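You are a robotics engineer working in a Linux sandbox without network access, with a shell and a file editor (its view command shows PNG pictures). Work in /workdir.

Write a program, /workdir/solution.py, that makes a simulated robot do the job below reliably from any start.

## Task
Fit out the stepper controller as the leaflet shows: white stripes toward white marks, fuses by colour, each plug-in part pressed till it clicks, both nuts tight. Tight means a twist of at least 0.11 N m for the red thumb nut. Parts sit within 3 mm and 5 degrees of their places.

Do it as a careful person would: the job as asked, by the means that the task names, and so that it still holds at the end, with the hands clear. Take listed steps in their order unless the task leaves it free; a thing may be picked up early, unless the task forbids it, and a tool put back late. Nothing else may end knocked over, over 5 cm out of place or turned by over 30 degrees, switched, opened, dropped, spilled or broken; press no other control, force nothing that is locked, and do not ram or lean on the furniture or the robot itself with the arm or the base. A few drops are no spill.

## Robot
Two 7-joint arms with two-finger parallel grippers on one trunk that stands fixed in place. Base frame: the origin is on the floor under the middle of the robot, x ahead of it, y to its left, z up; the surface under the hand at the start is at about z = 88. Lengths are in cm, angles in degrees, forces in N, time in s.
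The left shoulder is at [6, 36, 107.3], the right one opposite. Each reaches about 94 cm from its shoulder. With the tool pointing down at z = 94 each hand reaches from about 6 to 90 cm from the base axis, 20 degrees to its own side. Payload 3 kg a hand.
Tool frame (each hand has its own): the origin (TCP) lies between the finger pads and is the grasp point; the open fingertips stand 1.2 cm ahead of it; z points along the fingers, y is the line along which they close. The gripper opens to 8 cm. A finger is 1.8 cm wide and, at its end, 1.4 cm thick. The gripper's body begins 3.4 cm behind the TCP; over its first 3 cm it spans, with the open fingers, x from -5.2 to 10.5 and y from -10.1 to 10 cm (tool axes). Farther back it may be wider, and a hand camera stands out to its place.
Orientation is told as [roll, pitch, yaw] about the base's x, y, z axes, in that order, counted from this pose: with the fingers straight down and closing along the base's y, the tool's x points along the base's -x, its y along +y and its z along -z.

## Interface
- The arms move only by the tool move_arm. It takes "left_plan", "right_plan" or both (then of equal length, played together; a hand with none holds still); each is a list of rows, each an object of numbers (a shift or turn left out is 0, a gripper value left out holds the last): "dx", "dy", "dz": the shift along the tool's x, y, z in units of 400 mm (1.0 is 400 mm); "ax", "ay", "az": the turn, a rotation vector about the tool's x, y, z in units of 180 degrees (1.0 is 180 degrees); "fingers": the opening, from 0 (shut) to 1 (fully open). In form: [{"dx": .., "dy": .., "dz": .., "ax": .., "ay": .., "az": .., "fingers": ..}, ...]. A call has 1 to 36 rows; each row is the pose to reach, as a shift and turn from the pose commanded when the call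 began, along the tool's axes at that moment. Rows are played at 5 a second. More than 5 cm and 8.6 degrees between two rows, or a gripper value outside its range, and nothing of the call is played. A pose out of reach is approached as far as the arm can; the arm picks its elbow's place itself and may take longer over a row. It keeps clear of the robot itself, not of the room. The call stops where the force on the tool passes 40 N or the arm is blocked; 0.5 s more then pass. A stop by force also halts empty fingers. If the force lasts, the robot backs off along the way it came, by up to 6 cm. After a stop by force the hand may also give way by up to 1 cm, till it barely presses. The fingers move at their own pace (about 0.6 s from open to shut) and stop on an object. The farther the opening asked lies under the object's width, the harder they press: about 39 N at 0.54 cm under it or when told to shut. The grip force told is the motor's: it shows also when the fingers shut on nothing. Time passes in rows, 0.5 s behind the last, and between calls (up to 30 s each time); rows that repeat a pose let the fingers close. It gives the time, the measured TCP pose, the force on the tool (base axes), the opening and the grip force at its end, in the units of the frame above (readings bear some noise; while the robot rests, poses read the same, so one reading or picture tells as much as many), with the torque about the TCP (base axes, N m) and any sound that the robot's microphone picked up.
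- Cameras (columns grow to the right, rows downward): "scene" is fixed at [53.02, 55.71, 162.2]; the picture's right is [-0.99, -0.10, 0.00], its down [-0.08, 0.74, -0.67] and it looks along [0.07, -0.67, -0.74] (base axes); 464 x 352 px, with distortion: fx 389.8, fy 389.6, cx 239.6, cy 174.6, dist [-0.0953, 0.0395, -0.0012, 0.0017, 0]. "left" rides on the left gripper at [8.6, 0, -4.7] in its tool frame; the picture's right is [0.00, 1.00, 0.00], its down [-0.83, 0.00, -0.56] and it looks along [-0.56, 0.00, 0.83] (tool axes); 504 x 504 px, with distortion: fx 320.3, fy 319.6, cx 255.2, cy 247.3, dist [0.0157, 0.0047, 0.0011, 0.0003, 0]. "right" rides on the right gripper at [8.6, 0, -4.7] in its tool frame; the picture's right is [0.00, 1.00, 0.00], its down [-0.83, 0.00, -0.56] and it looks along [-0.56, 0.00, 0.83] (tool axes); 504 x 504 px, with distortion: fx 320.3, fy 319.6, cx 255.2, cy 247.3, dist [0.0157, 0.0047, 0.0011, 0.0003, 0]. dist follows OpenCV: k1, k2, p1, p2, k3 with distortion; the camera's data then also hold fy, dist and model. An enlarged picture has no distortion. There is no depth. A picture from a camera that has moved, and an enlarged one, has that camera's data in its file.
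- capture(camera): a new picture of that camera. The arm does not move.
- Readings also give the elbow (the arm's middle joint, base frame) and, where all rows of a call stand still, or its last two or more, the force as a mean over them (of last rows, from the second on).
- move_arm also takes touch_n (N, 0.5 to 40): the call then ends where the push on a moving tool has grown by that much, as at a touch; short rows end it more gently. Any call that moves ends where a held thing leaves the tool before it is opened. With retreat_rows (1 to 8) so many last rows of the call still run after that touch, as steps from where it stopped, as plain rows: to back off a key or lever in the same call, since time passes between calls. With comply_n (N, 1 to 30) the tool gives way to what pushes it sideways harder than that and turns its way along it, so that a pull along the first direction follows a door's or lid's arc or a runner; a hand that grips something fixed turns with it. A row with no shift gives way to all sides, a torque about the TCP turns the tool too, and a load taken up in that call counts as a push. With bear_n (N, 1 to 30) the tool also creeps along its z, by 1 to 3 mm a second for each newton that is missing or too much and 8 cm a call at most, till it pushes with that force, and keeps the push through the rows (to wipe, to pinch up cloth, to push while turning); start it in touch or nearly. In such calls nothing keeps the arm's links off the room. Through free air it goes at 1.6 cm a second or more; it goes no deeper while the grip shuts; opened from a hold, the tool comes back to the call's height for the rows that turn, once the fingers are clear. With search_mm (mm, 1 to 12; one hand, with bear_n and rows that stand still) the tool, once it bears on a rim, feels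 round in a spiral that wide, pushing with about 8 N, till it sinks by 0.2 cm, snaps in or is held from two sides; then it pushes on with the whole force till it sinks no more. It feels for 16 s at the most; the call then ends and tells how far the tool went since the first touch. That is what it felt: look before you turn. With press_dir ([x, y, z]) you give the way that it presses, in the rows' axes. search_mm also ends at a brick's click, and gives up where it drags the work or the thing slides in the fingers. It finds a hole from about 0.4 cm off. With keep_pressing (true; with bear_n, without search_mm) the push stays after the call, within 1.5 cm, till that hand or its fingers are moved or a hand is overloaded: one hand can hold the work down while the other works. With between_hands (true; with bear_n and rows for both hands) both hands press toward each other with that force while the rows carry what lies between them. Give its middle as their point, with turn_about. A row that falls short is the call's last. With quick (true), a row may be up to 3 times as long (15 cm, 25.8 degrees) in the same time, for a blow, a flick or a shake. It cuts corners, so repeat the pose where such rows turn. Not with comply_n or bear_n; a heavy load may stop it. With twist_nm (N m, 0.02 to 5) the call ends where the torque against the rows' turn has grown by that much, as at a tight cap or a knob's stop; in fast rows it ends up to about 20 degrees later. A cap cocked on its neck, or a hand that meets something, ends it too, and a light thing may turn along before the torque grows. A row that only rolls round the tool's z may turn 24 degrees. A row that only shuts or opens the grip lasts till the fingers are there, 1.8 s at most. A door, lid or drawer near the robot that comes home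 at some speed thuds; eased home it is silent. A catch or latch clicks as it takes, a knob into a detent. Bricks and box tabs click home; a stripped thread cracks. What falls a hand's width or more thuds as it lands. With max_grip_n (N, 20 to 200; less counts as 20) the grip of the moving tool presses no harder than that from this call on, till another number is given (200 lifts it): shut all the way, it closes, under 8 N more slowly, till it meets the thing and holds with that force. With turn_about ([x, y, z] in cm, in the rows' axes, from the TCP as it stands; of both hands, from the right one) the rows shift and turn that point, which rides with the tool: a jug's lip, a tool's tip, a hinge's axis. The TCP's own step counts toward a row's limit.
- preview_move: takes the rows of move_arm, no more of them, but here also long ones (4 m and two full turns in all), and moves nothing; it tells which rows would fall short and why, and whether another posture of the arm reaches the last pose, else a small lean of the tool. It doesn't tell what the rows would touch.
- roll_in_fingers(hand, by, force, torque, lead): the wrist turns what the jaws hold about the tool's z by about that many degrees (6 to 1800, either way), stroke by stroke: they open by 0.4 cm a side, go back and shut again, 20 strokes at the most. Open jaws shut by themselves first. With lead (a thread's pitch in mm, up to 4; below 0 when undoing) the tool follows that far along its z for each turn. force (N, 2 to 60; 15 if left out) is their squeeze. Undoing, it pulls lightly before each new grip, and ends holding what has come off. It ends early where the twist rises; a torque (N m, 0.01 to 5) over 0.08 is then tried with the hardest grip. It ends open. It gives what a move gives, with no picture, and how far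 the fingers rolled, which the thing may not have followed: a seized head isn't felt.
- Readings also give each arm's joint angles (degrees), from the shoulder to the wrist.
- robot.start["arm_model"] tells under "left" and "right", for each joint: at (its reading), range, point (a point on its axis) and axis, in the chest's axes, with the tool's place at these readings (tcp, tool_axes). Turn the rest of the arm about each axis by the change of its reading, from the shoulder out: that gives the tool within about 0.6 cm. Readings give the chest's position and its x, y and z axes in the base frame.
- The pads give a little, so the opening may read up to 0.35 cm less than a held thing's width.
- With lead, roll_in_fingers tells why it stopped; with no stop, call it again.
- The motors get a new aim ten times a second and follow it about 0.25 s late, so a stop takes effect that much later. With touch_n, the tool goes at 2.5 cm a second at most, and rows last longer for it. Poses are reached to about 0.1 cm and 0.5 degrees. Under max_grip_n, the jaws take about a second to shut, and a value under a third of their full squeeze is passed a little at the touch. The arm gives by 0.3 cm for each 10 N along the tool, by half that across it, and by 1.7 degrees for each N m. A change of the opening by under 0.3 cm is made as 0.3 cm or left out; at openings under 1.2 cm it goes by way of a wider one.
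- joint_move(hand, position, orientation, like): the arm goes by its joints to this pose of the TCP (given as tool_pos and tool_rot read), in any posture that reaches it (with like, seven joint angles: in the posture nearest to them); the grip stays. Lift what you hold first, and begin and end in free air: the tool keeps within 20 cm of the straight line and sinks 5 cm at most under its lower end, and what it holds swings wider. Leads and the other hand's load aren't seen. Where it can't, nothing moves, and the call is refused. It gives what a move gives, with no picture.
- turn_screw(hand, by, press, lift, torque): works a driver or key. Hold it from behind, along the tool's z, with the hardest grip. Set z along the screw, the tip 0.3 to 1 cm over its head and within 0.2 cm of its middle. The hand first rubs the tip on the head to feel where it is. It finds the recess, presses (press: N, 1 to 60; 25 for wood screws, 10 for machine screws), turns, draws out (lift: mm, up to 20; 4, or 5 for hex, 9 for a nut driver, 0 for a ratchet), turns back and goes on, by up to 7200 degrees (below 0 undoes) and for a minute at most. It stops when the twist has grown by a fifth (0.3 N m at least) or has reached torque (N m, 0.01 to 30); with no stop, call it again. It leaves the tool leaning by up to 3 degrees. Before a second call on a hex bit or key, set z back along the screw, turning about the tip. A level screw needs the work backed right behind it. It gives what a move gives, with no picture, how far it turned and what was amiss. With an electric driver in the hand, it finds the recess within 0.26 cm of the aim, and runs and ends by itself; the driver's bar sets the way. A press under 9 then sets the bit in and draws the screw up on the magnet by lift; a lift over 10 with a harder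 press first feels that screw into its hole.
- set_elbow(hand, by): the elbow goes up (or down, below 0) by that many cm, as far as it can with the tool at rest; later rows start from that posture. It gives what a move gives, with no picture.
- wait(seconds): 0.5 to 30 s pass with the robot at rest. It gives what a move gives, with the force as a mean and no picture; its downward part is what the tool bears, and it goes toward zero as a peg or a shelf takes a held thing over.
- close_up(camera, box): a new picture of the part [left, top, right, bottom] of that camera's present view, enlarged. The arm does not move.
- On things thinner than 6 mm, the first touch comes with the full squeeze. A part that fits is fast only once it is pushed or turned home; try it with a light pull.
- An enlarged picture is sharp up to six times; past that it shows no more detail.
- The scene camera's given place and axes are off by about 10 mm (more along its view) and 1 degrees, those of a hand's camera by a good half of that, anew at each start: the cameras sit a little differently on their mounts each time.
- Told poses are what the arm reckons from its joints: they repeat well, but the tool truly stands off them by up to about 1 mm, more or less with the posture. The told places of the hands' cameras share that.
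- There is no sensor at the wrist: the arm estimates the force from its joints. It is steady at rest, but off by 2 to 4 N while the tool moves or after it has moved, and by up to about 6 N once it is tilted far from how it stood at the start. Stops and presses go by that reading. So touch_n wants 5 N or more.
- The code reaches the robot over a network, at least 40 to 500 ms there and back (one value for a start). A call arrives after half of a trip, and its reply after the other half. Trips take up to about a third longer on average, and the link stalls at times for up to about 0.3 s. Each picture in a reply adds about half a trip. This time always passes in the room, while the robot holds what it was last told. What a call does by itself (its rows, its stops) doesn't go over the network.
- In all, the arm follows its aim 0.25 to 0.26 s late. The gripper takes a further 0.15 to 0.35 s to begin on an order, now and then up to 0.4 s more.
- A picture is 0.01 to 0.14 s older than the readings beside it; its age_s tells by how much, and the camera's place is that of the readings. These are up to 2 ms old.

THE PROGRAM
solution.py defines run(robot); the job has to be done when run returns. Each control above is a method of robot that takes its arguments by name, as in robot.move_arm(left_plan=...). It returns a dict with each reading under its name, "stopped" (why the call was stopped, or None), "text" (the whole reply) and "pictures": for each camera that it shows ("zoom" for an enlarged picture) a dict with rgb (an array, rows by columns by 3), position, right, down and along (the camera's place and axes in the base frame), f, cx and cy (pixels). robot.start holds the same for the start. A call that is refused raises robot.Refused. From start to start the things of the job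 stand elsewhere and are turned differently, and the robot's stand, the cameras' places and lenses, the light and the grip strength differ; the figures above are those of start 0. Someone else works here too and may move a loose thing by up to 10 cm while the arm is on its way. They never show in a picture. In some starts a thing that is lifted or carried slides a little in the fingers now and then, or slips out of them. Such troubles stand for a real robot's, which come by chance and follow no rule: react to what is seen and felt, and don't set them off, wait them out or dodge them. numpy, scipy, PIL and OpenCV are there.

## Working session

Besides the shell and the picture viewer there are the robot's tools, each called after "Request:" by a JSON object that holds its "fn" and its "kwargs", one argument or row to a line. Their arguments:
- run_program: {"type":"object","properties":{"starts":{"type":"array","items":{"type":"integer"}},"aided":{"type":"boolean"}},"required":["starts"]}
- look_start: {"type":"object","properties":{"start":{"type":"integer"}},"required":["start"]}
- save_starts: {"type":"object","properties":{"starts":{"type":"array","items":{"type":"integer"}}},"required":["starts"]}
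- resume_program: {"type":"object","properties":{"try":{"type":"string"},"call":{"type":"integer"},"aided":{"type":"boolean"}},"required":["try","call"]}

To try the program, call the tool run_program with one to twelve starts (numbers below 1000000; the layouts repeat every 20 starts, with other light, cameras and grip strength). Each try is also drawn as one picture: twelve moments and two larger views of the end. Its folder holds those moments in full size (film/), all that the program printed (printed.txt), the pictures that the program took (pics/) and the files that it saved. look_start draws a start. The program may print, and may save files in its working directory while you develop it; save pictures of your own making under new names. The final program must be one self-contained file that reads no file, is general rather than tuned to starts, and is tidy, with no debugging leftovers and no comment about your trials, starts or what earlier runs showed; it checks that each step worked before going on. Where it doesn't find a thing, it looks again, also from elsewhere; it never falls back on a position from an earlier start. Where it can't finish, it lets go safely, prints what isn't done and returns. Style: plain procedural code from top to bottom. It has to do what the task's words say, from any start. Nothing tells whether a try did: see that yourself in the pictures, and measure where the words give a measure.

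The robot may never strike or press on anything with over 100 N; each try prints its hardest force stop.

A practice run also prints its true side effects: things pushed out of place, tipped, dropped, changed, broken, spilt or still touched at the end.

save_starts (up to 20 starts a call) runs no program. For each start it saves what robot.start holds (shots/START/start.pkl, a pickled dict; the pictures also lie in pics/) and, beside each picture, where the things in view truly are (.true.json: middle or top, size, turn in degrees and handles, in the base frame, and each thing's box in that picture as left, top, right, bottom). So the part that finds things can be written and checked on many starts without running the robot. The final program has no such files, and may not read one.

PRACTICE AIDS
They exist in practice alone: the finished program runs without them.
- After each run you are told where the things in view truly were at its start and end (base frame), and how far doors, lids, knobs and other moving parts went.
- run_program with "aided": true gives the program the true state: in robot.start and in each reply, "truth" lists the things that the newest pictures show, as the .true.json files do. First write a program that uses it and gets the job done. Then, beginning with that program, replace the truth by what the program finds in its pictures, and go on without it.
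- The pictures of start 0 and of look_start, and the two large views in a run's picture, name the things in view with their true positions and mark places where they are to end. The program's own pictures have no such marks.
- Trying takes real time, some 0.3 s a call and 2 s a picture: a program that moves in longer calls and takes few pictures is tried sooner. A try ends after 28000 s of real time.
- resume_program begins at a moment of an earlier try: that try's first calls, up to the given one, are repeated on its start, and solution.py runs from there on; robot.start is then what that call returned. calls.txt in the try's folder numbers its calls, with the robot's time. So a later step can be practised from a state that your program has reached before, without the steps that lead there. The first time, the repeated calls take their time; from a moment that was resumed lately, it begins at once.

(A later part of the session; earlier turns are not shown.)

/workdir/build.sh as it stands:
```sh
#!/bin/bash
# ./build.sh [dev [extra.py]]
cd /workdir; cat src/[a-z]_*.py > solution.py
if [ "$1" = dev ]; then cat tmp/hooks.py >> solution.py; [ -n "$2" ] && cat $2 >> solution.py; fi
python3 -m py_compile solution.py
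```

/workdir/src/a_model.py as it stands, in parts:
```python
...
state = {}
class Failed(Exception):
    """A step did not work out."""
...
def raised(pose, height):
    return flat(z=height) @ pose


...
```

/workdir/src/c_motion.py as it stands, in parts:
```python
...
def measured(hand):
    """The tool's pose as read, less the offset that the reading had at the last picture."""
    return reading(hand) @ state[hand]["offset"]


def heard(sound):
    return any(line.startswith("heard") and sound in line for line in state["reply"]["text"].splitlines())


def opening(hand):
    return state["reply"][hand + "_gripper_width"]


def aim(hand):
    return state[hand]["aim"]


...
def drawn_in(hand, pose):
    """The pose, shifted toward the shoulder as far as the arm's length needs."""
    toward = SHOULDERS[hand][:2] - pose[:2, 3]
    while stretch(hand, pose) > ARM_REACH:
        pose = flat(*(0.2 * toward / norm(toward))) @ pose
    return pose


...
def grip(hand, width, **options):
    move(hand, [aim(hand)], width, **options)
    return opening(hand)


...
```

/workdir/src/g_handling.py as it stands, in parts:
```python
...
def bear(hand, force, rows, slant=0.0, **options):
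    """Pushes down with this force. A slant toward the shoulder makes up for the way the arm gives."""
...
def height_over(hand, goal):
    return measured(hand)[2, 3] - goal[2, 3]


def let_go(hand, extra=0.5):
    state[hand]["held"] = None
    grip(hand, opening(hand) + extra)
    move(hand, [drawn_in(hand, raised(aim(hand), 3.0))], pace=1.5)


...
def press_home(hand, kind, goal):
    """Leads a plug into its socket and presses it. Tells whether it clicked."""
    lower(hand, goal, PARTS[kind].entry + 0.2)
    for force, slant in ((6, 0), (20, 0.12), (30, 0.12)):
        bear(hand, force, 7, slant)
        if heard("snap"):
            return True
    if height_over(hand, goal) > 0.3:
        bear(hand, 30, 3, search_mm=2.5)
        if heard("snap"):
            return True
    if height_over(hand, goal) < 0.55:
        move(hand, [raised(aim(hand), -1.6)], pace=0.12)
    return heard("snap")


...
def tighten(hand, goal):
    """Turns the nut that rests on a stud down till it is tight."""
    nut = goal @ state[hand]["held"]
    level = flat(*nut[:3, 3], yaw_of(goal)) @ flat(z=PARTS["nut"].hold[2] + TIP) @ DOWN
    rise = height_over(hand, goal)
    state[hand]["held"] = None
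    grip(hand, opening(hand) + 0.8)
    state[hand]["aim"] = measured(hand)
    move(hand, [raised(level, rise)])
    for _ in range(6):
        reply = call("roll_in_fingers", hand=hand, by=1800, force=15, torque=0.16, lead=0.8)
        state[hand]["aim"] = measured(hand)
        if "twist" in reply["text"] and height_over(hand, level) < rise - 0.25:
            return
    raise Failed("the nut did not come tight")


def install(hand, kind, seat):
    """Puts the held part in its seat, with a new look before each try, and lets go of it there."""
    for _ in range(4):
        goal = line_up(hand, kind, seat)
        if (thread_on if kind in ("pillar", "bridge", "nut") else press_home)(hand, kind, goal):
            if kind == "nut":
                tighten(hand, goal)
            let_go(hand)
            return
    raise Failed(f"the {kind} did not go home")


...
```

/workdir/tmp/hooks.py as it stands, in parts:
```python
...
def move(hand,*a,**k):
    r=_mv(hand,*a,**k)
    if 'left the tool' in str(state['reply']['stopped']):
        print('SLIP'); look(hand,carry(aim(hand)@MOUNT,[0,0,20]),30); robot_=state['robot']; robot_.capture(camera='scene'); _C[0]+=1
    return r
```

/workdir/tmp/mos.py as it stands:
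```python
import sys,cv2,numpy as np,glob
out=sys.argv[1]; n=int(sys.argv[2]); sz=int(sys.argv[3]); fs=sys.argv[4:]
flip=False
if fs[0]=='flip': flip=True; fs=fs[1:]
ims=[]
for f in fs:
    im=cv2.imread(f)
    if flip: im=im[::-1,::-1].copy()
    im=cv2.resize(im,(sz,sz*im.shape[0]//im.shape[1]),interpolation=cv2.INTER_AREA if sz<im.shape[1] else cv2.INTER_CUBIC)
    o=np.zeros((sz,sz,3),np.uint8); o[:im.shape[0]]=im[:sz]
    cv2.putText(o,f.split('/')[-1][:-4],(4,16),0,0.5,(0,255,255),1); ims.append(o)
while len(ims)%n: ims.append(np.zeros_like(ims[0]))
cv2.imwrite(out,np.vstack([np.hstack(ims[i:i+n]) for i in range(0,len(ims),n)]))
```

Request:
{"fn": "run_program", "kwargs": {
  "starts": [2,4]
}}

```text
start 2: the program ran to its end; ended at 1068 s after 336 calls; force stops 1, the hardest at 40 N; side effects: none; picture: runs/015_start2/film.png
truly, at the start (base frame, cm): controller base middle [62.4, 2.0, 94.6], turned -86.0 degrees; white pillar middle [65.8, 24.9, 91.9], turned -86.0 degrees; white pillar middle [68.7, -20.2, 91.9], turned -86.0 degrees; fan bridge middle [73.4, 2.7, 91.9], turned -86.0 degrees; purple motor driver middle [56.8, 15.1, 91.4], turned -86.0 degrees; green terminal block middle [61.4, 15.4, 91.4], turned -86.0 degrees; purple motor driver middle [56.5, 19.7, 91.4], turned 4.0 degrees; green terminal block middle [61.1, 20.0, 91.4], turned -86.0 degrees; purple motor driver middle [56.2, 24.3, 91.4], turned -86.0 degrees; green terminal block middle [60.8, 24.6, 91.4], turned 4.0 degrees; purple motor driver middle [55.9, 28.9, 91.4], turned -176.0 degrees; green terminal block middle [60.5, 29.2, 91.4], turned -86.0 degrees; red fuse middle [58.8, -16.2, 91.4], turned -86.0 degrees; blue fuse middle [59.1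, -20.8, 91.4], turned -86.0 degrees; yellow fuse middle [58.5, -11.6, 91.4], turned -86.0 degrees; orange relay middle [63.1, -11.3, 91.5], turned -86.0 degrees
truly, at the end (base frame, cm): controller base middle [62.3, 2.1, 94.6], turned -85.0 degrees; white pillar middle [61.9, 10.1, 95.7], turned -86.0 degrees; white pillar middle [63.1, -5.9, 95.7], turned -86.0 degrees; fan bridge middle [62.5, 2.2, 97.9], turned -86.0 degrees; purple motor driver middle [62.9, -2.9, 95.3], turned -86.0 degrees; green terminal block middle [67.6, 16.4, 91.0], turned -79.0 degrees; purple motor driver middle [62.6, 0.4, 95.3], turned -86.0 degrees; green terminal block middle [67.0, -2.6, 95.3], turned -86.0 degrees; purple motor driver middle [62.4, 3.8, 95.3], turned -85.0 degrees; green terminal block middle [66.7, 0.8, 95.3], turned -86.0 degrees; purple motor driver middle [62.1, 7.2, 95.3], turned -85.0 degrees; green terminal block middle [66.5, 4.2, 95.3], turned -85.0 degrees; red fuse middle [57.7, 9.2, 95.3], turned -85.0 degrees; blue fuse middle [58.0, 6.2, 95.3], turned -85.0 degrees; yellow fuse middle [58.2, 3.2, 95.3], turned -86.0 degrees; orange relay middle [58.5, 0.0, 95.4], turned -85.0 degrees
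bear_n=5 [-8.19  0.11  2.99] h=0.00 F [1.1, 1.3, 4.7] Tz 0.11 w 1.32 | 
== bridge [0.  0.3] call 285 t=808
  plan left hold (3.40,0.00,1.75|0.0,0.0,90.0) from (-0.07,11.03,-2.95|0.0,-0.0,-180.0) to (-0.16,0.21,3.00|-0.0,-0.0,-179.1)
[v067] m bridge 0.53 (-0.06,11.11,-2.95|-0.0,-0.0,179.9)
[v068] held 0.50 (-0.01,0.03,0.01|0.0,0.0,-0.1) 0.51 (-0.02,0.03,0.01|0.0,0.2,-0.1)  board 0.26 (-0.15,-0.08,0.05|0.0,0.0,0.8)
    c296 move l bear_n=5 [-3.56  0.22  4.8 ] h=0.01 F [0.7, 1.6, 5.3] Tz 0.03 w 2.9 | 
== nut [-8.   0.3] call 298 t=842
  plan right hold (0.00,0.00,1.60|0.0,0.0,0.0) from (22.57,-0.14,-3.76|0.0,0.0,180.0) to (-8.15,0.12,3.30|-0.0,-0.0,-179.2)
[v069] m nut 0.94 (22.63,-0.11,-3.76|-0.0,0.0,180.0)
[v070] held 0.71 (-0.01,-0.02,-0.02|-0.0,0.0,0.0) 0.73 (0.10,-0.02,-0.10|-0.0,0.2,0.0)  board 0.60 (-0.15,-0.04,0.02|0.0,0.0,0.8)
    c310 move r bear_n=5 [-8.17  0.15  5.42] h=0.48 F [-0.8, -1.0, 6.2] Tz -0.17 w 1.49 | 
    c313 roll r by=1800 force=15 torque=0.16 lead=0.8 [-8.07  0.06  4.73] h=-0.21 F [0.9, 0.2, -1.7] Tz -0.16 w 2.54 |  fingers rolled: 1060.0 strokes: 7
    c314 roll r by=1800 force=15 torque=0.16 lead=0.8 [-8.19 -0.04  4.55] h=-0.38 F [-0.2, -0.1, -1.2] Tz -0.21 w 2.54 |  fingers rolled: 900.0 strokes: 6
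    c315 roll r by=1800 force=15 torque=0.16 lead=0.8 [-8.14  0.03  4.52] h=-0.42 F [1.5, -0.1, -2.0] Tz -0.04 w 2.54 | the twist at the wrist rose to the torque asked for fingers rolled: 275.0 strokes: 4 stopped: the twist at the wrist rose to the torque asked for
== nut [8.  0.3] call 317 t=1159
  plan right hold (0.00,0.00,1.60|0.0,0.0,180.0) from (27.16,-0.14,-3.76|-0.0,0.0,-0.0) to (7.84,0.38,3.30|0.0,0.0,0.8)
[v071] m nut 0.94 (27.20,-0.13,-3.76|-0.0,0.0,-0.0)
[v072] held 0.72 (0.03,-0.01,0.01|-0.0,-0.0,-0.0) 0.73 (0.06,-0.01,-0.02|-0.0,-0.0,-0.0)  board 0.53 (-0.20,-0.10,0.04|-0.0,-0.0,0.9)
    c328 move r bear_n=5 [7.85 0.28 5.39] h=0.45 F [-0.4, -1.3, 5.4] Tz 0.02 w 1.49 | 
    c331 roll r by=1800 force=15 torque=0.16 lead=0.8 [7.87 0.23 4.9 ] h=-0.04 F [0.6, -0.1, -0.7] Tz 0.04 w 2.54 |  fingers rolled: 1070.0 strokes: 7
    c332 roll r by=1800 force=15 torque=0.16 lead=0.8 [7.96 0.34 4.68] h=-0.26 F [0.2, 1.2, -1.8] Tz -0.07 w 2.54 |  fingers rolled: 900.0 strokes: 6
    c333 roll r by=1800 force=15 torque=0.16 lead=0.8 [7.99 0.25 4.59] h=-0.35 F [0.5, 0.7, -0.5] Tz -0.16 w 2.44 | the twist at the wrist rose to the torque asked for fingers rolled: 249.0 strokes: 4 stopped: the twist at the wrist rose to the torque asked for

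start 4: the program ran to its end; ended at 1078 s after 333 calls; force stops 1, the hardest at 40 N; side effects: none; picture: runs/015_start4/film.png
truly, at the start (base frame, cm): controller base middle [68.8, 0.2, 94.6], turned -90.0 degrees; white pillar middle [73.9, 22.7, 91.9], turned -90.0 degrees; white pillar middle [73.5, -22.5, 91.9], turned -90.0 degrees; fan bridge middle [79.8, 0.1, 91.9], turned -90.0 degrees; purple motor driver middle [64.1, 13.6, 91.4], turned -90.0 degrees; green terminal block middle [68.7, 13.6, 91.4], turned -90.0 degrees; purple motor driver middle [64.2, 18.2, 91.4], turned 0.0 degrees; green terminal block middle [68.8, 18.2, 91.4], turned -90.0 degrees; purple motor driver middle [64.2, 22.8, 91.4], turned -90.0 degrees; green terminal block middle [68.8, 22.8, 91.4], turned 0.0 degrees; purple motor driver middle [64.2, 27.4, 91.4], turned 180.0 degrees; green terminal block middle [68.8, 27.4, 91.4], turned -90.0 degrees; red fuse middle [63.9, -17.8, 91.4], turned -90.0 degrees; blue fuse middle [63.8, -22.4, 91.4], turned -90.0 degrees; yellow fuse middle [63.9, -13.2, 91.4], turned -90.0 degrees; orange relay middle [68.5, -13.2, 91.5], turned -90.0 degrees
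truly, at the end (base frame, cm): controller base middle [68.7, 0.2, 94.6], turned -90.0 degrees; white pillar middle [68.9, 8.2, 95.7], turned -90.0 degrees; white pillar middle [68.9, -7.8, 95.7], turned -90.0 degrees; fan bridge middle [68.8, 0.2, 97.9], turned -90.0 degrees; purple motor driver middle [68.8, -4.9, 95.3], turned -90.0 degrees; green terminal block middle [72.9, -4.9, 95.3], turned -90.0 degrees; purple motor driver middle [68.9, -1.5, 95.3], turned -90.0 degrees; green terminal block middle [73.0, -1.5, 95.3], turned -90.0 degrees; purple motor driver middle [68.9, 1.9, 95.3], turned -90.0 degrees; green terminal block middle [73.0, 1.9, 95.3], turned -90.0 degrees; purple motor driver middle [68.9, 5.3, 95.3], turned -89.0 degrees; green terminal block middle [73.0, 5.3, 95.3], turned -90.0 degrees; red fuse middle [64.7, 7.6, 95.3], turned -90.0 degrees; blue fuse middle [64.7, 4.6, 95.3], turned -90.0 degrees; yellow fuse middle [64.7, 1.6, 95.3], turned -90.0 degrees; orange relay middle [64.6, -1.6, 95.4], turned -90.0 degrees
r_n=5 [-8.07  0.24  3.03] h=-0.00 F [-1.3, 1.9, 4.8] Tz -0.13 w 1.3 | 
== bridge [0.  0.3] call 282 t=813
  plan left hold (3.40,0.10,1.82|-3.9,3.9,89.9) from (0.07,11.05,-2.95|-0.0,0.0,179.9) to (-0.08,0.19,3.00|0.0,0.0,180.0)
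[v060] m bridge 0.45 (0.08,11.18,-2.96|-0.0,-0.0,179.9)
[v061] held 0.49 (-0.00,-0.02,0.03|0.1,-0.0,0.1) 0.49 (-0.01,-0.02,0.04|0.2,-0.0,0.1)  board 0.25 (-0.04,-0.12,-0.01|0.1,-0.0,-0.0)
    c293 move l bear_n=5 [-3.37  0.07  4.76] h=-0.02 F [-0.5, 1.9, 4.4] Tz -0.19 w 2.92 | 
== nut [-8.   0.3] call 295 t=848
  plan right hold (0.00,0.00,1.60|0.0,0.0,0.0) from (22.57,-0.15,-3.76|-0.0,-0.0,-180.0) to (-8.04,0.19,3.30|0.0,0.0,180.0)
[v062] m nut 0.94 (22.66,-0.12,-3.76|-0.0,-0.0,-180.0)
[v063] held 0.66 (-0.03,-0.03,-0.02|0.0,0.0,-0.0) 0.68 (-0.02,-0.03,-0.04|0.0,-0.1,-0.0)  board 0.37 (-0.04,-0.14,0.01|-0.1,-0.0,-0.0)
    c307 move r bear_n=5 [-8.09  0.14  5.41] h=0.47 F [-4.0, 1.3, 5.2] Tz -0.13 w 1.49 | 
    c310 roll r by=1800 force=15 torque=0.16 lead=0.8 [-7.98  0.08  5.23] h=0.29 F [0.7, 0.5, 1.9] Tz 0.0 w 2.54 |  fingers rolled: 1060.0 strokes: 7
    c311 roll r by=1800 force=15 torque=0.16 lead=0.8 [-8.03  0.02  5.01] h=0.07 F [-0.1, 0.0, -0.1] Tz -0.09 w 2.54 |  fingers rolled: 900.0 strokes: 6
    c312 roll r by=1800 force=15 torque=0.16 lead=0.8 [-8.13  0.07  4.9 ] h=-0.04 F [-1.1, 0.6, 0.4] Tz -0.03 w 2.56 | the twist at the wrist rose to the torque asked for fingers rolled: 223.0 strokes: 4 stopped: the twist at the wrist rose to the torque asked for
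== nut [8.  0.3] call 314 t=1141
  plan right hold (0.00,0.00,1.60|0.0,0.0,0.0) from (27.16,-0.16,-3.76|0.0,0.0,180.0) to (7.96,0.16,3.30|0.0,0.0,180.0)
[v064] m nut 0.94 (27.25,-0.11,-3.75|-0.0,0.0,180.0)
[v065] held 0.72 (0.04,-0.03,0.03|0.0,-0.0,-0.0) 0.73 (0.02,-0.03,0.04|0.0,-0.3,0.0)  board 0.46 (-0.07,-0.18,-0.00|-0.2,-0.0,0.1)
    c325 move r bear_n=5 [7.98 0.12 5.34] h=0.47 F [-4.3, -0.9, 5.8] Tz 0.02 w 1.49 | 
    c328 roll r by=1800 force=15 torque=0.16 lead=0.8 [7.93 0.07 4.74] h=-0.12 F [-1.3, -0.3, -0.7] Tz -0.13 w 2.54 |  fingers rolled: 1070.0 strokes: 7
    c329 roll r by=1800 force=15 torque=0.16 lead=0.8 [8.02 0.1  4.6 ] h=-0.27 F [0.4, 0.9, -0.4] Tz -0.03 w 2.5 |  fingers rolled: 900.0 strokes: 6
    c330 roll r by=1800 force=15 torque=0.16 lead=0.8 [7.97 0.19 4.57] h=-0.29 F [2.2, 1.8, 0.2] Tz -0.15 w 2.54 | the twist at the wrist rose to the torque asked for fingers rolled: 223.0 strokes: 5 stopped: the twist at the wrist rose to the torque asked for
```

```bash
cd /workdir && sed -e 's/  */ /g' runs/015_start2/printed.txt | awk '/== terminal/{f=1} f' | head -75 | cut -c1-230
```

```text
== terminal block [5.1 4.4] call 43 t=128
 plan left hold (-0.10,0.00,2.27|0.0,-5.0,0.0) from (-13.45,-0.23,-3.75|0.0,0.0,-0.2) to (5.10,4.40,0.10|0.0,0.0,0.0)
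[v024] Trying again: the terminal block is no longer where it was
 plan left hold (0.00,0.00,2.20|0.0,0.0,0.0) from (-18.06,-0.24,-3.74|-0.0,-0.0,-0.4) to (5.10,4.40,0.10|0.0,0.0,0.0)
[v025] m terminal block 0.82 (-18.02,-0.17,-3.74|-0.0,-0.0,0.2)
[v026] held 0.51 (-0.01,0.02,0.00|-0.0,0.0,0.2) 0.52 (-0.05,0.02,0.03|-0.2,0.3,0.2) board 0.62 (-0.03,0.04,0.03|-0.0,-0.0,0.0)
 c53 move l [5.05 4.41 4.15] h=1.82 F [1.5, -0.2, -1.4] Tz -0.14 w 1.09 | 
 c54 move l touch_n=7 [5.07 4.41 3.17] h=0.84 F [1.0, 0.1, -0.4] Tz 0.0 w 1.09 | 
 c55 move l bear_n=6 [5.11 4.45 2.47] h=0.14 F [1.5, 1.8, 6.5] Tz 0.01 w 1.09 | 
 c56 move l bear_n=20 [5.12 4.44 2.45] h=0.12 F [2.5, 2.1, 19.0] Tz 0.1 w 1.09 | 
 c57 move l bear_n=30 [5.11 4.4 2.35] h=0.02 F [0.6, 3.5, 30.8] Tz 0.08 w 1.09 | heard: snap
 c58 move l [5.1 4.46 2.29] h=-0.04 F [0.5, 1.0, 0.3] Tz -0.1 w 1.58 | 
 c59 move l [5. 4.26 3.48] h=1.15 F [-0.2, 1.5, -1.4] Tz -0.27 w 1.58 | 
== terminal block [1.7 4.4] call 59 t=174
 plan left hold (0.00,0.00,2.20|0.0,0.0,0.0) from (-22.66,-0.24,-3.75|0.0,0.0,90.2) to (1.67,4.44,0.10|0.0,0.0,0.0)
 c60 move l [-22.57 -0.41 3.08] h=0.75 F [1.9, -0.1, -1.0] Tz 0.04 w 2.41 | 
[v027] m terminal block 0.81 (-22.64,-0.21,-3.75|0.0,0.0,90.0)
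 c62 move l [-22.64 -0.22 0.93] h=-1.40 F [2.4, 0.3, 0.5] Tz 0.01 w 2.41 | 
 c63 move l touch_n=8 [-22.62 -0.17 -1.57] h=-3.90 F [0.0, -1.3, 1.9] Tz 0.14 w 2.41 | 
 c64 move l [-22.61 -0.17 -1.57] h=-3.90 F [0.0, -1.3, 1.9] Tz 0.14 w 1.09 | 
 c65 move l [1.88 4.55 7.44] h=5.11 F [0.1, 0.0, -0.2] Tz -0.05 w 1.09 | 
[v028] held 0.51 (-0.02,0.02,-0.00|0.0,0.0,-0.2) 0.51 (-0.03,0.02,0.01|0.0,0.4,-0.1) board 0.66 (-0.03,0.02,0.03|-0.0,0.0,0.0)
 c67 move l [1.66 4.4 4.21] h=1.88 F [1.2, 0.4, 0.9] Tz 0.1 w 1.09 | 
 c68 move l touch_n=7 [1.68 4.39 3.14] h=0.81 F [1.2, -0.9, 0.6] Tz -0.03 w 1.09 | 
 c69 move l bear_n=6 [1.69 4.42 2.48] h=0.15 F [0.6, -1.0, 4.8] Tz 0.02 w 1.09 | 
 c70 move l bear_n=20 [1.7 4.39 2.38] h=0.05 F [-1.6, 3.0, 20.8] Tz -0.08 w 1.09 | heard: snap
 c71 move l [1.7 4.39 2.38] h=0.05 F [1.9, 0.9, -1.3] Tz -0.13 w 1.58 | 
 c72 move l [1.62 4.26 4.09] h=1.76 F [0.3, 0.7, -0.1] Tz -0.07 w 1.58 | 
== terminal block [-1.7 4.4] call 72 t=208
 plan left hold (0.00,0.00,2.20|0.0,0.0,0.0) from (-27.25,-0.23,-3.74|0.0,-0.0,-0.8) to (-1.73,4.42,0.10|0.0,0.0,0.0)
 c73 move l [-27.27 -0.14 2.97] h=0.64 F [0.9, 0.6, 0.1] Tz -0.04 w 2.41 | 
[v029] m terminal block 0.82 (-27.22,-0.20,-3.74|-0.0,-0.0,0.0)
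[v030] held 0.52 (-0.00,0.02,-0.00|-0.0,0.0,-0.0) 0.52 (0.01,0.02,-0.01|-0.1,0.2,-0.1) board 0.54 (-0.04,0.01,0.01|-0.0,0.0,-0.0)
 c82 move l bear_n=6 [-1.68 4.47 2.83] h=0.52 F [0.7, 0.9, 5.5] Tz 0.22 w 1.09 | 
 c83 move l bear_n=20 [-1.69 4.45 2.83] h=0.52 F [-0.8, 4.0, 20.0] Tz 0.23 w 1.09 | 
 c84 move l bear_n=30 [-1.69 4.44 2.82] h=0.51 F [-0.1, 3.5, 29.3] Tz 0.25 w 1.09 | 
 c85 move l bear_n=30 search_mm=2.5 [-1.78 4.38 2.38] h=0.07 F [-0.1, 0.0, 2.2] Tz -0.06 w 1.09 | stopped in row 3 (left hand): it sank and bears again, or is held from two sides the left tool went since the first touch: [-0.07, 0
== terminal block [-5.1 4.4] call 87 t=248
[v031] [v032] [v033] [v034] [v035] [v036] [v037] [v038] [v039] [v040] m terminal block 0.28 (-14.17,5.31,-3.75|-0.0,-0.0,-173.7)
Not done: no terminal block was found
== knob [ 8.1 -3.9] call 102 t=266
 plan right hold (0.00,0.00,1.80|0.0,0.0,0.0) from (27.16,-4.73,-3.75|0.0,-0.0,180.0) to (8.06,-3.89,0.72|0.0,0.0,180.0)
[v041] m knob 0.79 (27.19,-4.73,-3.76|0.0,0.0,180.0)
[v042] held 0.67 (-0.01,-0.01,-0.01|0.0,-0.0,0.0) 0.67 (0.01,-0.01,-0.03|0.0,-0.0,0.0) board 0.55 (-0.03,-0.02,-0.02|0.0,-0.1,0.2)
 c113 move r bear_n=6 [ 8.08 -3.92 2.79] h=0.26 F [-0.1, 0.5, 0.8] Tz -0.01 w 1.68 | 
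 c114 move r bear_n=20 [ 8.1 -3.92 2.66] h=0.13 F [-3.6, -2.8, 22.0] Tz 0.09 w 1.68 | 
 c115 move r bear_n=30 [ 8.09 -3.94 2.56] h=0.03 F [-1.5, -3.6, 29.5] Tz 0.12 w 1.68 | heard: snap
== module [-8. 3.9] call 117 t=313
 plan left hold (0.00,0.25,2.34|0.0,0.0,0.0) from (-27.25,5.28,-3.75|0.0,0.0,-0.1) to (-8.05,3.85,0.10|0.0,0.0,0.2)
[v043] m module 0.82 (-27.27,5.28,-3.75|-0.0,-0.0,-0.1)
[v044] held 0.42 (-0.00,0.01,-0.00|0.0,0.0,-0.1) 0.43 (0.00,0.01,0.00|-0.0,0.4,-0.0) board 0.54 (-0.03,-0.03,-0.01|0.0,0.1,0.2)
 c128 move l bear_n=6 [-7.98 4.15 3.01] h=0.56 F [-2.3, 0.6, 4.7] Tz -0.1 w 1.88 | 
 c129 move l bear_n=20 [-8. 4.13 2.98] h=0.53 F [-3.8, -0.6, 20.5] Tz -0.04 w 1.88 | 
 c130 move l bear_n=30 [-8. 4.02 2.84] h=0.39 F [-4.9, 1.9, 30.5] Tz -0.1 w 1.88 | 
 c131 move l bear_n=30 search_mm=2.5 [-8.1 3.91 2.4 ] h=-0.05 F [-2.6, 1.3, 0.6] Tz -0.15 w 1.88 | stopped in row 3 (left hand): it sank and bears again, or is held from two sides the left tool went since the first touch: [-0.14, 
== driver [5.1 0.3] call 133 t=381
 plan left hold (0.00,0.15,2.30|0.0,0.0,0.0) from (-13.46,-4.84,-3.75|0.0,0.0,-0.1) to (5.07,0.29,0.10|0.0,0.0,0.2)
[v045] m driver 0.76 (-13.43,-4.78,-3.75|0.0,-0.0,0.4)
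[v046] held 0.69 (0.02,0.00,-0.01|0.0,0.0,-0.1) 0.79 (0.12,0.01,-0.12|-0.0,-1.1,-0.0) board 0.66 (-0.09,-0.06,0.04|0.0,0.0,0.9)
 c143 move l bear_n=6 [5. 0.53 2.61] h=0.16 F [-1.3, 1.4, 6.1] Tz 0.03 w 1.29 | 
 c144 move l bear_n=20 [4.98 0.49 2.51] h=0.06 F [-1.1, 2.0, 20.5] Tz 0.04 w 1.29 | heard: snap
== driver [1.7 0.3] call 146 t=416
 plan left hold (0.00,0.15,2.30|0.0,0.0,0.0) from (-18.05,-4.84,-3.75|0.0,-0.0,90.3) to (1.60,0.27,0.10|0.0,0.0,0.9)
[v047] m driver 0.67 (-17.99,-4.83,-3.75|0.0,-0.0,90.2)
[v048] held 0.72 (0.04,0.01,-0.01|-0.0,-0.0,0.0) 0.78 (0.14,0.01,-0.09|0.0,-0.7,-0.0) board 0.62 (-0.11,-0.08,0.03|0.0,0.0,0.9)
 c156 move l bear_n=6 [1.59 0.38 2.56] h=0.12 F [0.2, 1.1, 6.6] Tz -0.1 w 1.29 | 
 c157 move l bear_n=20 [1.58 0.4 2.54] h=0.10 F [-1.5, 2.2, 19.4] Tz -0.07 w 1.29 | 
 c158 move l bear_n=30 [1.58 0.36 2.43] h=-0.01 F [-3.6, 3.9, 31.7] Tz -0.09 w 1.29 | heard: snap
== driver [-1.7 0.3] call 160 t=460
 plan left hold (0.00,0.15,2.30|0.0,0.0,0.0) from (-22.64,-4.84,-3.75|-0.0,-0.0,0.3) to (-1.82,0.19,0.10|0.0,0.0,0.9)
[v049] m driver 0.75 (-22.59,-4.79,-3.75|0.0,-0.0,0.3)
[v050] held 0.30 (-0.03,0.03,-0.01|0.0,0.0,-0.0) 0.77 (0.02,0.00,-0.36|0.0,-0.4,-0.1) SLID board 0.57 (-0.09,-0.09,0.01|0.1,0.0,0.9)
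 c170 move l bear_n=6 [-1.79 0.39 3.21] h=0.44 F [-1.0, 1.1, 6.4] Tz 0.09 w 1.25 | 
 c171 move l bear_n=20 [-1.75 0.32 2.71] h=-0.06 F [2.6, 0.6, 1.2] Tz 0.12 w 1.25 | stopped in row 4 (left hand): the force on the tool passed its limit at 40 N (the readings are from after the stop) heard: snap
== driver [-5.1 0.3] call 173 t=491
```

```bash
cd /workdir && cat > tmp/sum.py <<'E'
import sys,re,glob
for d in sorted(sum([glob.glob('/workdir/runs/'+a+'*') for a in sys.argv[1:]],[])):
    t=open(d+'/printed.txt').read(); print('####',d.split('/')[-1], 'end t',re.findall(r't=(\d+)',t)[-1:])
    line=[]
    for blk in t.split('== ')[1:]:
        name=blk.split(' [')[0]; s=name[:3] if 'fuse' not in name else name[0]+'fu'
        pl=re.findall(r'plan (\w)',blk); s+=':'+''.join(pl)
        for l in blk.split('\n'):
            if 'held ' in l and 'board' in l or ' held 0' in l:
                m=re.search(r'held ([\d.]+) \(([^|]*)\|[^)]*\) ([\d.]+) \(([^|]*)\|([^)]*)\) (SLID)?',l)
                if m and m[6]: s+=f' SLID({m[1]}>{m[3]} {m[4]} p{m[5].split(",")[1]})'
                elif m and float(m[1])<.3: s+=f' lowheld({m[1]})'
                b=re.search(r'board ([\d.]+)',l)
                if b and float(b[1])<.2: s+=f' lowboard({b[1]})'
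            m=re.search(r'bear_n=(\d+)( search)?.* h=([-\d.]+)',l)
            if m: s+=f" {m[1]}{'S' if m[2] else ''}:{m[3].replace('0.','.')}"
            if 'roll ' in l: s+=' R'+re.search(r'rolled: ([-\d]+)',l)[1]+('T' if 'twist' in l else '')
            if '40 N' in l: s+=' 40N'
            if 'heard' in l: s+='!' if 'snap' in l else ' '+l[l.index('heard'):][:30]
            if 'SLIP' in l: s+=' SLIP'
            for k in('Trying again:','Not done','Traceback'):
                if k in l: s+=' <'+l[l.index(k):].replace('Trying again: ','')[:60]+'>'
        line.append(s)
    print(' | '.join(line))
E
python3 tmp/sum.py 015; rm -f tmp/m.png;  python3 tmp/mos.py tmp/m.png 3 450 runs/015_start2/v024.png runs/015_start2/v040.png runs/015_start2/v039.png runs/015_start2/v044.png  runs/015_start2/v050.png runs/015_start2/v030.png
```

```text
#### 015_start2 end t ['1159']
ter:ll <the terminal block is no longer where it was> 6:.14 20:.12 30:.02! | ter:l 6:.15 20:.05! | ter:l 6:.52 20:.52 30:.51 30S:.07! | ter: <Not done: no terminal block was found> | kno:r 6:.26 20:.13 30:.03! | mod:l 6:.56 20:.53 30:.39 30S:-.05! | dri:l 6:.16 20:.06! | dri:l 6:.12 20:.10 30:-.01! | dri:l SLID(0.30>0.77 0.02,0.00,-0.36 p-0.4) 6:.44 20:-.06 40N! | dri:l 6:.50 20:.01! | rfu:r 6:.63 20:.54 30:.07! | bfu:r 6:.53 20:.52 30:.06! | yfu:r 6:.57 20:.55 30:.53 30S:-.01! | rel:r 6:.61 20:.39 30:.05! | rel:r SLID(0.55>0.80 0.05,-0.01,-0.12 p2.8) 6:.58 20:.35 30:.05! | pil:r 5:-.01 | pil:l 5:.00 | bri:l 5:.01 | nut:r 5:.48 R1060 R900 R275T | nut:r 5:.45 R1070 R900 R249T
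#### 015_start4 end t ['1141']
ter:l SLID(0.12>0.45 0.02,-0.02,-0.12 p0.5) 6:.18 20:.06! | ter:l 6:.19 20:.17 30:.06! | ter:l 6:.16 20:.03! | ter:l 6:.16 20:.14 30:.06! | kno:r 6:1.05 20:.03! | mod:ll <the module is no longer where it was> 6:.55 20:.45 30:-.06! | dri:l 6:.55 20:.05! | dri:l SLID(0.20>0.67 0.04,-0.03,-0.27 p4.2) 6:.51 20:.51 30:.46 30S:-.01 40N! | dri:l 6:.11 20:.01! | dri:l 6:.52 20:.01! | rfu:r 6:.59 20:.57 30:.00! | bfu:r 6:.56 20:.55 30:.05! | yfu:r 6:.53 20:.52 30:.00! | rel:r 6:.62 20:.49 30:.10! | rel:r 6:.53 20:.26 30:.02! | pil:r 5:-.01 | pil:l 5:-.00 | bri:l 5:-.02 | nut:r 5:.47 R1060 R900 R223T | nut:r 5:.47 R1070 R900 R223T
```

View /workdir/tmp/m.png

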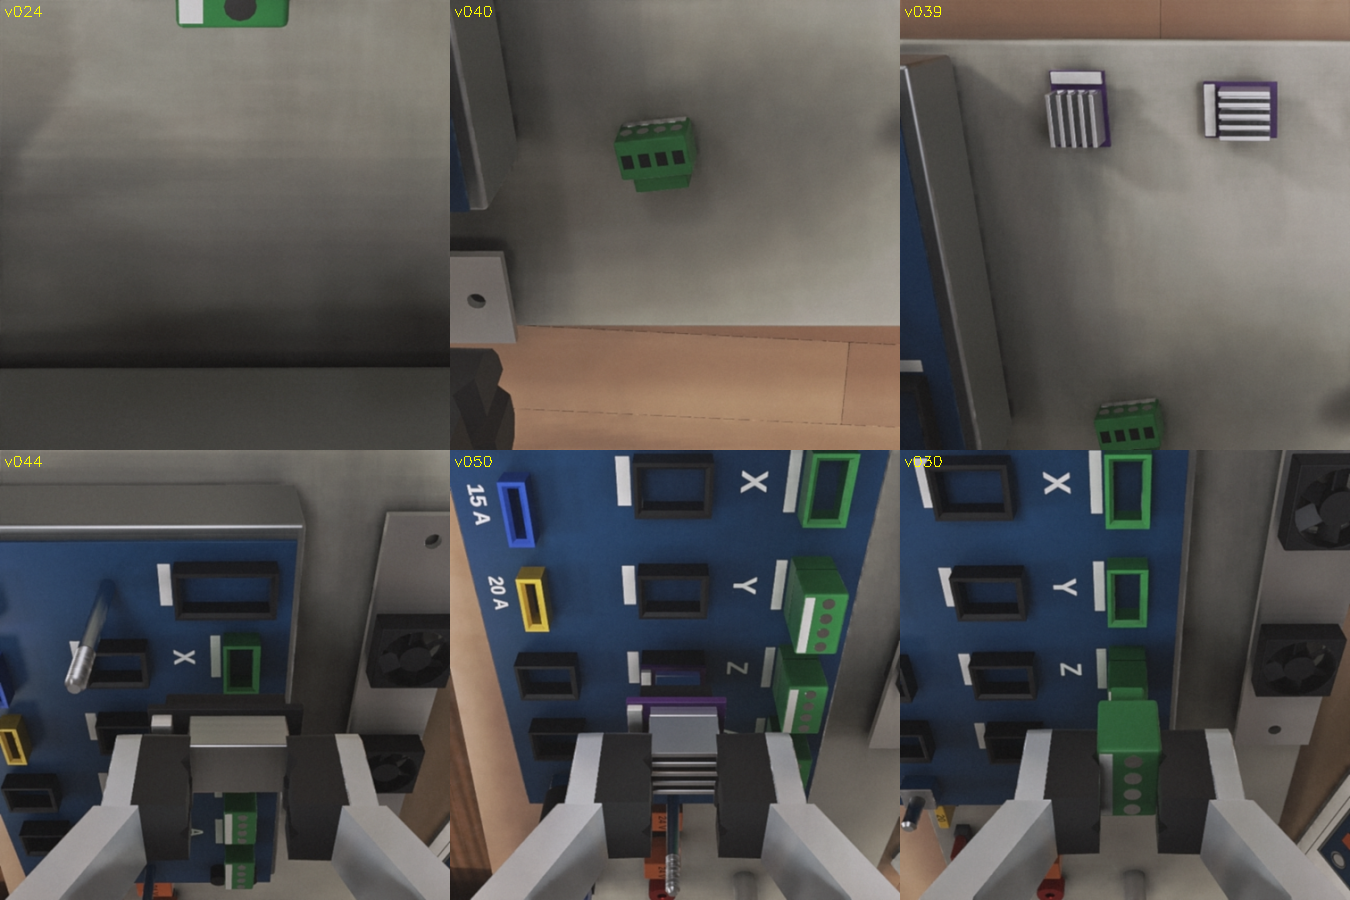

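```bash
cd /workdir && rm -f tmp/VERBOSE; sed -n 55,61p runs/015_start2/calls.txt | cut -c1-420; cat > solution.py <<'E'
def run(robot):
    def p(n,r): print(n,r['left_tool_pos'],r['left_contact_force'],r['left_gripper_width'],r['stopped'])
    p('start',robot.start)
    p('wait',robot.wait(seconds=1))
    p('open',robot.move_arm(left_plan=[{'fingers':0.2}]*4))
    p('wait',robot.wait(seconds=1))
    for i in range(3):
        p('up.3',robot.move_arm(left_plan=[{'dz':-0.3/40}]*4))
    p('wait',robot.wait(seconds=1))
    p('up1',robot.move_arm(left_plan=[{'dz':-1/40}]*4))
    p('wait',robot.wait(seconds=1))
E
```

```text
55 151.0 s move_arm
56 153.1 s move_arm
57 155.2 s move_arm
58 157.4 s move_arm
59 159.3 s move_arm
60 163.4 s move_arm
61 163.6 s close_up
```

Request:
{"fn": "resume_program", "kwargs": {
  "try": "015_start2",
  "call": 57
}}

```text
start 2: the program ran to its end; ended at 170 s after 9 calls; force stops 1, the hardest at 40 N; side effects: none; picture: runs/016_start2/film.png
truly, at the start (base frame, cm): controller base middle [62.4, 2.0, 94.6], turned -86.0 degrees; white pillar middle [65.8, 24.9, 91.9], turned -86.0 degrees; white pillar middle [68.7, -20.2, 91.9], turned -86.0 degrees; fan bridge middle [73.4, 2.7, 91.9], turned -86.0 degrees; purple motor driver middle [56.8, 15.1, 91.4], turned -86.0 degrees; green terminal block middle [61.4, 15.4, 91.4], turned -86.0 degrees; purple motor driver middle [56.5, 19.7, 91.4], turned 4.0 degrees; green terminal block middle [61.1, 20.0, 91.4], turned -86.0 degrees; purple motor driver middle [56.2, 24.3, 91.4], turned -86.0 degrees; green terminal block middle [60.8, 24.6, 91.4], turned 4.0 degrees; purple motor driver middle [55.9, 28.9, 91.4], turned -176.0 degrees; green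 terminal block middle [60.5, 29.2, 91.4], turned -86.0 degrees; red fuse middle [58.8, -16.2, 91.4], turned -86.0 degrees; blue fuse middle [59.1, -20.8, 91.4], turned -86.0 degrees; yellow fuse middle [58.5, -11.6, 91.4], turned -86.0 degrees; orange relay middle [63.1, -11.3, 91.5], turned -86.0 degrees
truly, at the end (base frame, cm): controller base middle [62.4, 2.0, 94.6], turned -86.0 degrees; white pillar middle [65.8, 24.9, 91.9], turned -86.0 degrees; white pillar middle [68.7, -20.2, 91.9], turned -86.0 degrees; fan bridge middle [73.4, 2.7, 91.9], turned -86.0 degrees; purple motor driver middle [56.8, 15.1, 91.4], turned -86.0 degrees; green terminal block middle [67.6, 16.4, 91.0], turned -79.0 degrees; purple motor driver middle [56.5, 19.7, 91.4], turned 4.0 degrees; green terminal block middle [67.1, -2.8, 95.3], turned -87.0 degrees; purple motor driver middle [56.2, 24.3, 91.4], turned -86.0 degrees; green terminal block middle [60.8, 24.6, 91.4], turned 4.0 degrees; purple motor driver middle [55.9, 28.9, 91.4], turned -176.0 degrees; green terminal block middle [60.5, 29.2, 91.4], turned -86.0 degrees; red fuse middle [58.8, -16.2, 91.4], turned -86.0 degrees; blue fuse middle [59.1, -20.8, 91.4], turned -86.0 degrees; yellow fuse middle [58.5, -11.6, 91.4], turned -86.0 degrees; orange relay middle [63.1, -11.3, 91.5], turned -86.0 degrees
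start [66.97, -2.88, 96.6] [0.6, 3.5, 30.8] 1.09 None
wait [66.98, -2.88, 96.6] [0.6, 3.5, 30.8] 1.09 None
open [66.98, -2.88, 96.6] [2.1, 0.7, 0.6] 1.58 None
wait [66.98, -2.88, 96.6] [2.1, 0.7, 0.6] 1.58 None
up.3 [66.8, -2.79, 95.5] [0.7, -0.8, 0.5] 1.58 stopped in row 3 (left hand): the force on the tool passed its limit at 40 N (the readings are from after the stop); the commanded pose is now the measured one
up.3 [66.81, -2.78, 95.83] [2.2, -0.5, -2.2] 1.58 None
up.3 [66.82, -2.79, 96.11] [1.0, 1.4, -2.3] 1.58 None
wait [66.82, -2.79, 96.1] [1.1, 1.4, -2.3] 1.58 None
up1 [66.8, -2.78, 97.06] [1.0, -0.9, -0.3] 1.58 None
wait [66.8, -2.78, 97.06] [1.1, -1.0, -0.3] 1.58 None
```

```bash
cd /workdir && python3 - <<'E'
p='src/g_handling.py'; s=open(p).read()
s=s.replace('''def let_go(hand, extra=0.5):
    state[hand]["held"] = None
    grip(hand, opening(hand) + extra)
    move(hand, [drawn_in(hand, raised(aim(hand), 3.0))], pace=1.5)
''','''def back_off(hand):
    """Lifts the tool in one long row, since after a push its commanded pose lies below the true one."""
    move(hand, [raised(aim(hand), 3.5)])
    state[hand]["aim"] = measured(hand)


def let_go(hand, extra=0.6):
    state[hand]["held"] = None
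    grip(hand, opening(hand) + extra)
    back_off(hand)
''')
s=s.replace('''    for force, slant in ((6, 0), (20, 0.12), (30, 0.12)):
        bear(hand, force, 7, slant)
        if heard("snap"):
            return True
    if height_over(hand, goal) > 0.3:
        bear(hand, 30, 3, search_mm=2.5)
        if heard("snap"):
            return True
    if height_over(hand, goal) < 0.55:
        move(hand, [raised(aim(hand), -1.6)], pace=0.12)
    return heard("snap")
''','''    for force, slant in ((6, 0), (18, 0.13), (30, 0.13)):
        bear(hand, force, 7, slant)
        if heard("snap"):
            return True
    if height_over(hand, goal) > 0.3:
        bear(hand, 30, 3, search_mm=2.5)
        if not heard("snap"):
            bear(hand, 30, 7, 0.13)
    if not heard("snap") and height_over(hand, goal) < 0.6:
        move(hand, [raised(aim(hand), -0.9)], pace=0.1)
    return heard("snap")
''')
s=s.replace('''    rise = height_over(hand, goal)
    state[hand]["held"] = None
    grip(hand, opening(hand) + 0.8)
    state[hand]["aim"] = measured(hand)
    move(hand, [raised(level, rise)])
''','''    rise = height_over(hand, goal)
    let_go(hand, 0.8)
    move(hand, [raised(level, rise + 1.5), raised(level, rise)], pace=1.0)
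''')
s=s.replace('''            let_go(hand)
            return
    raise Failed(f"the {kind} did not go home")''','''            let_go(hand)
            return
        back_off(hand)
    raise Failed(f"the {kind} did not go home")''')
open(p,'w').write(s)
p='tmp/hooks.py'; s=open(p).read()
s+='''
if _os.path.exists('/workdir/tmp/NOROLL'):
    def tighten(hand,goal): pass
'''
open(p,'w').write(s)
E
touch tmp/NOROLL; ./build.sh dev
```

```text
(no output)
```

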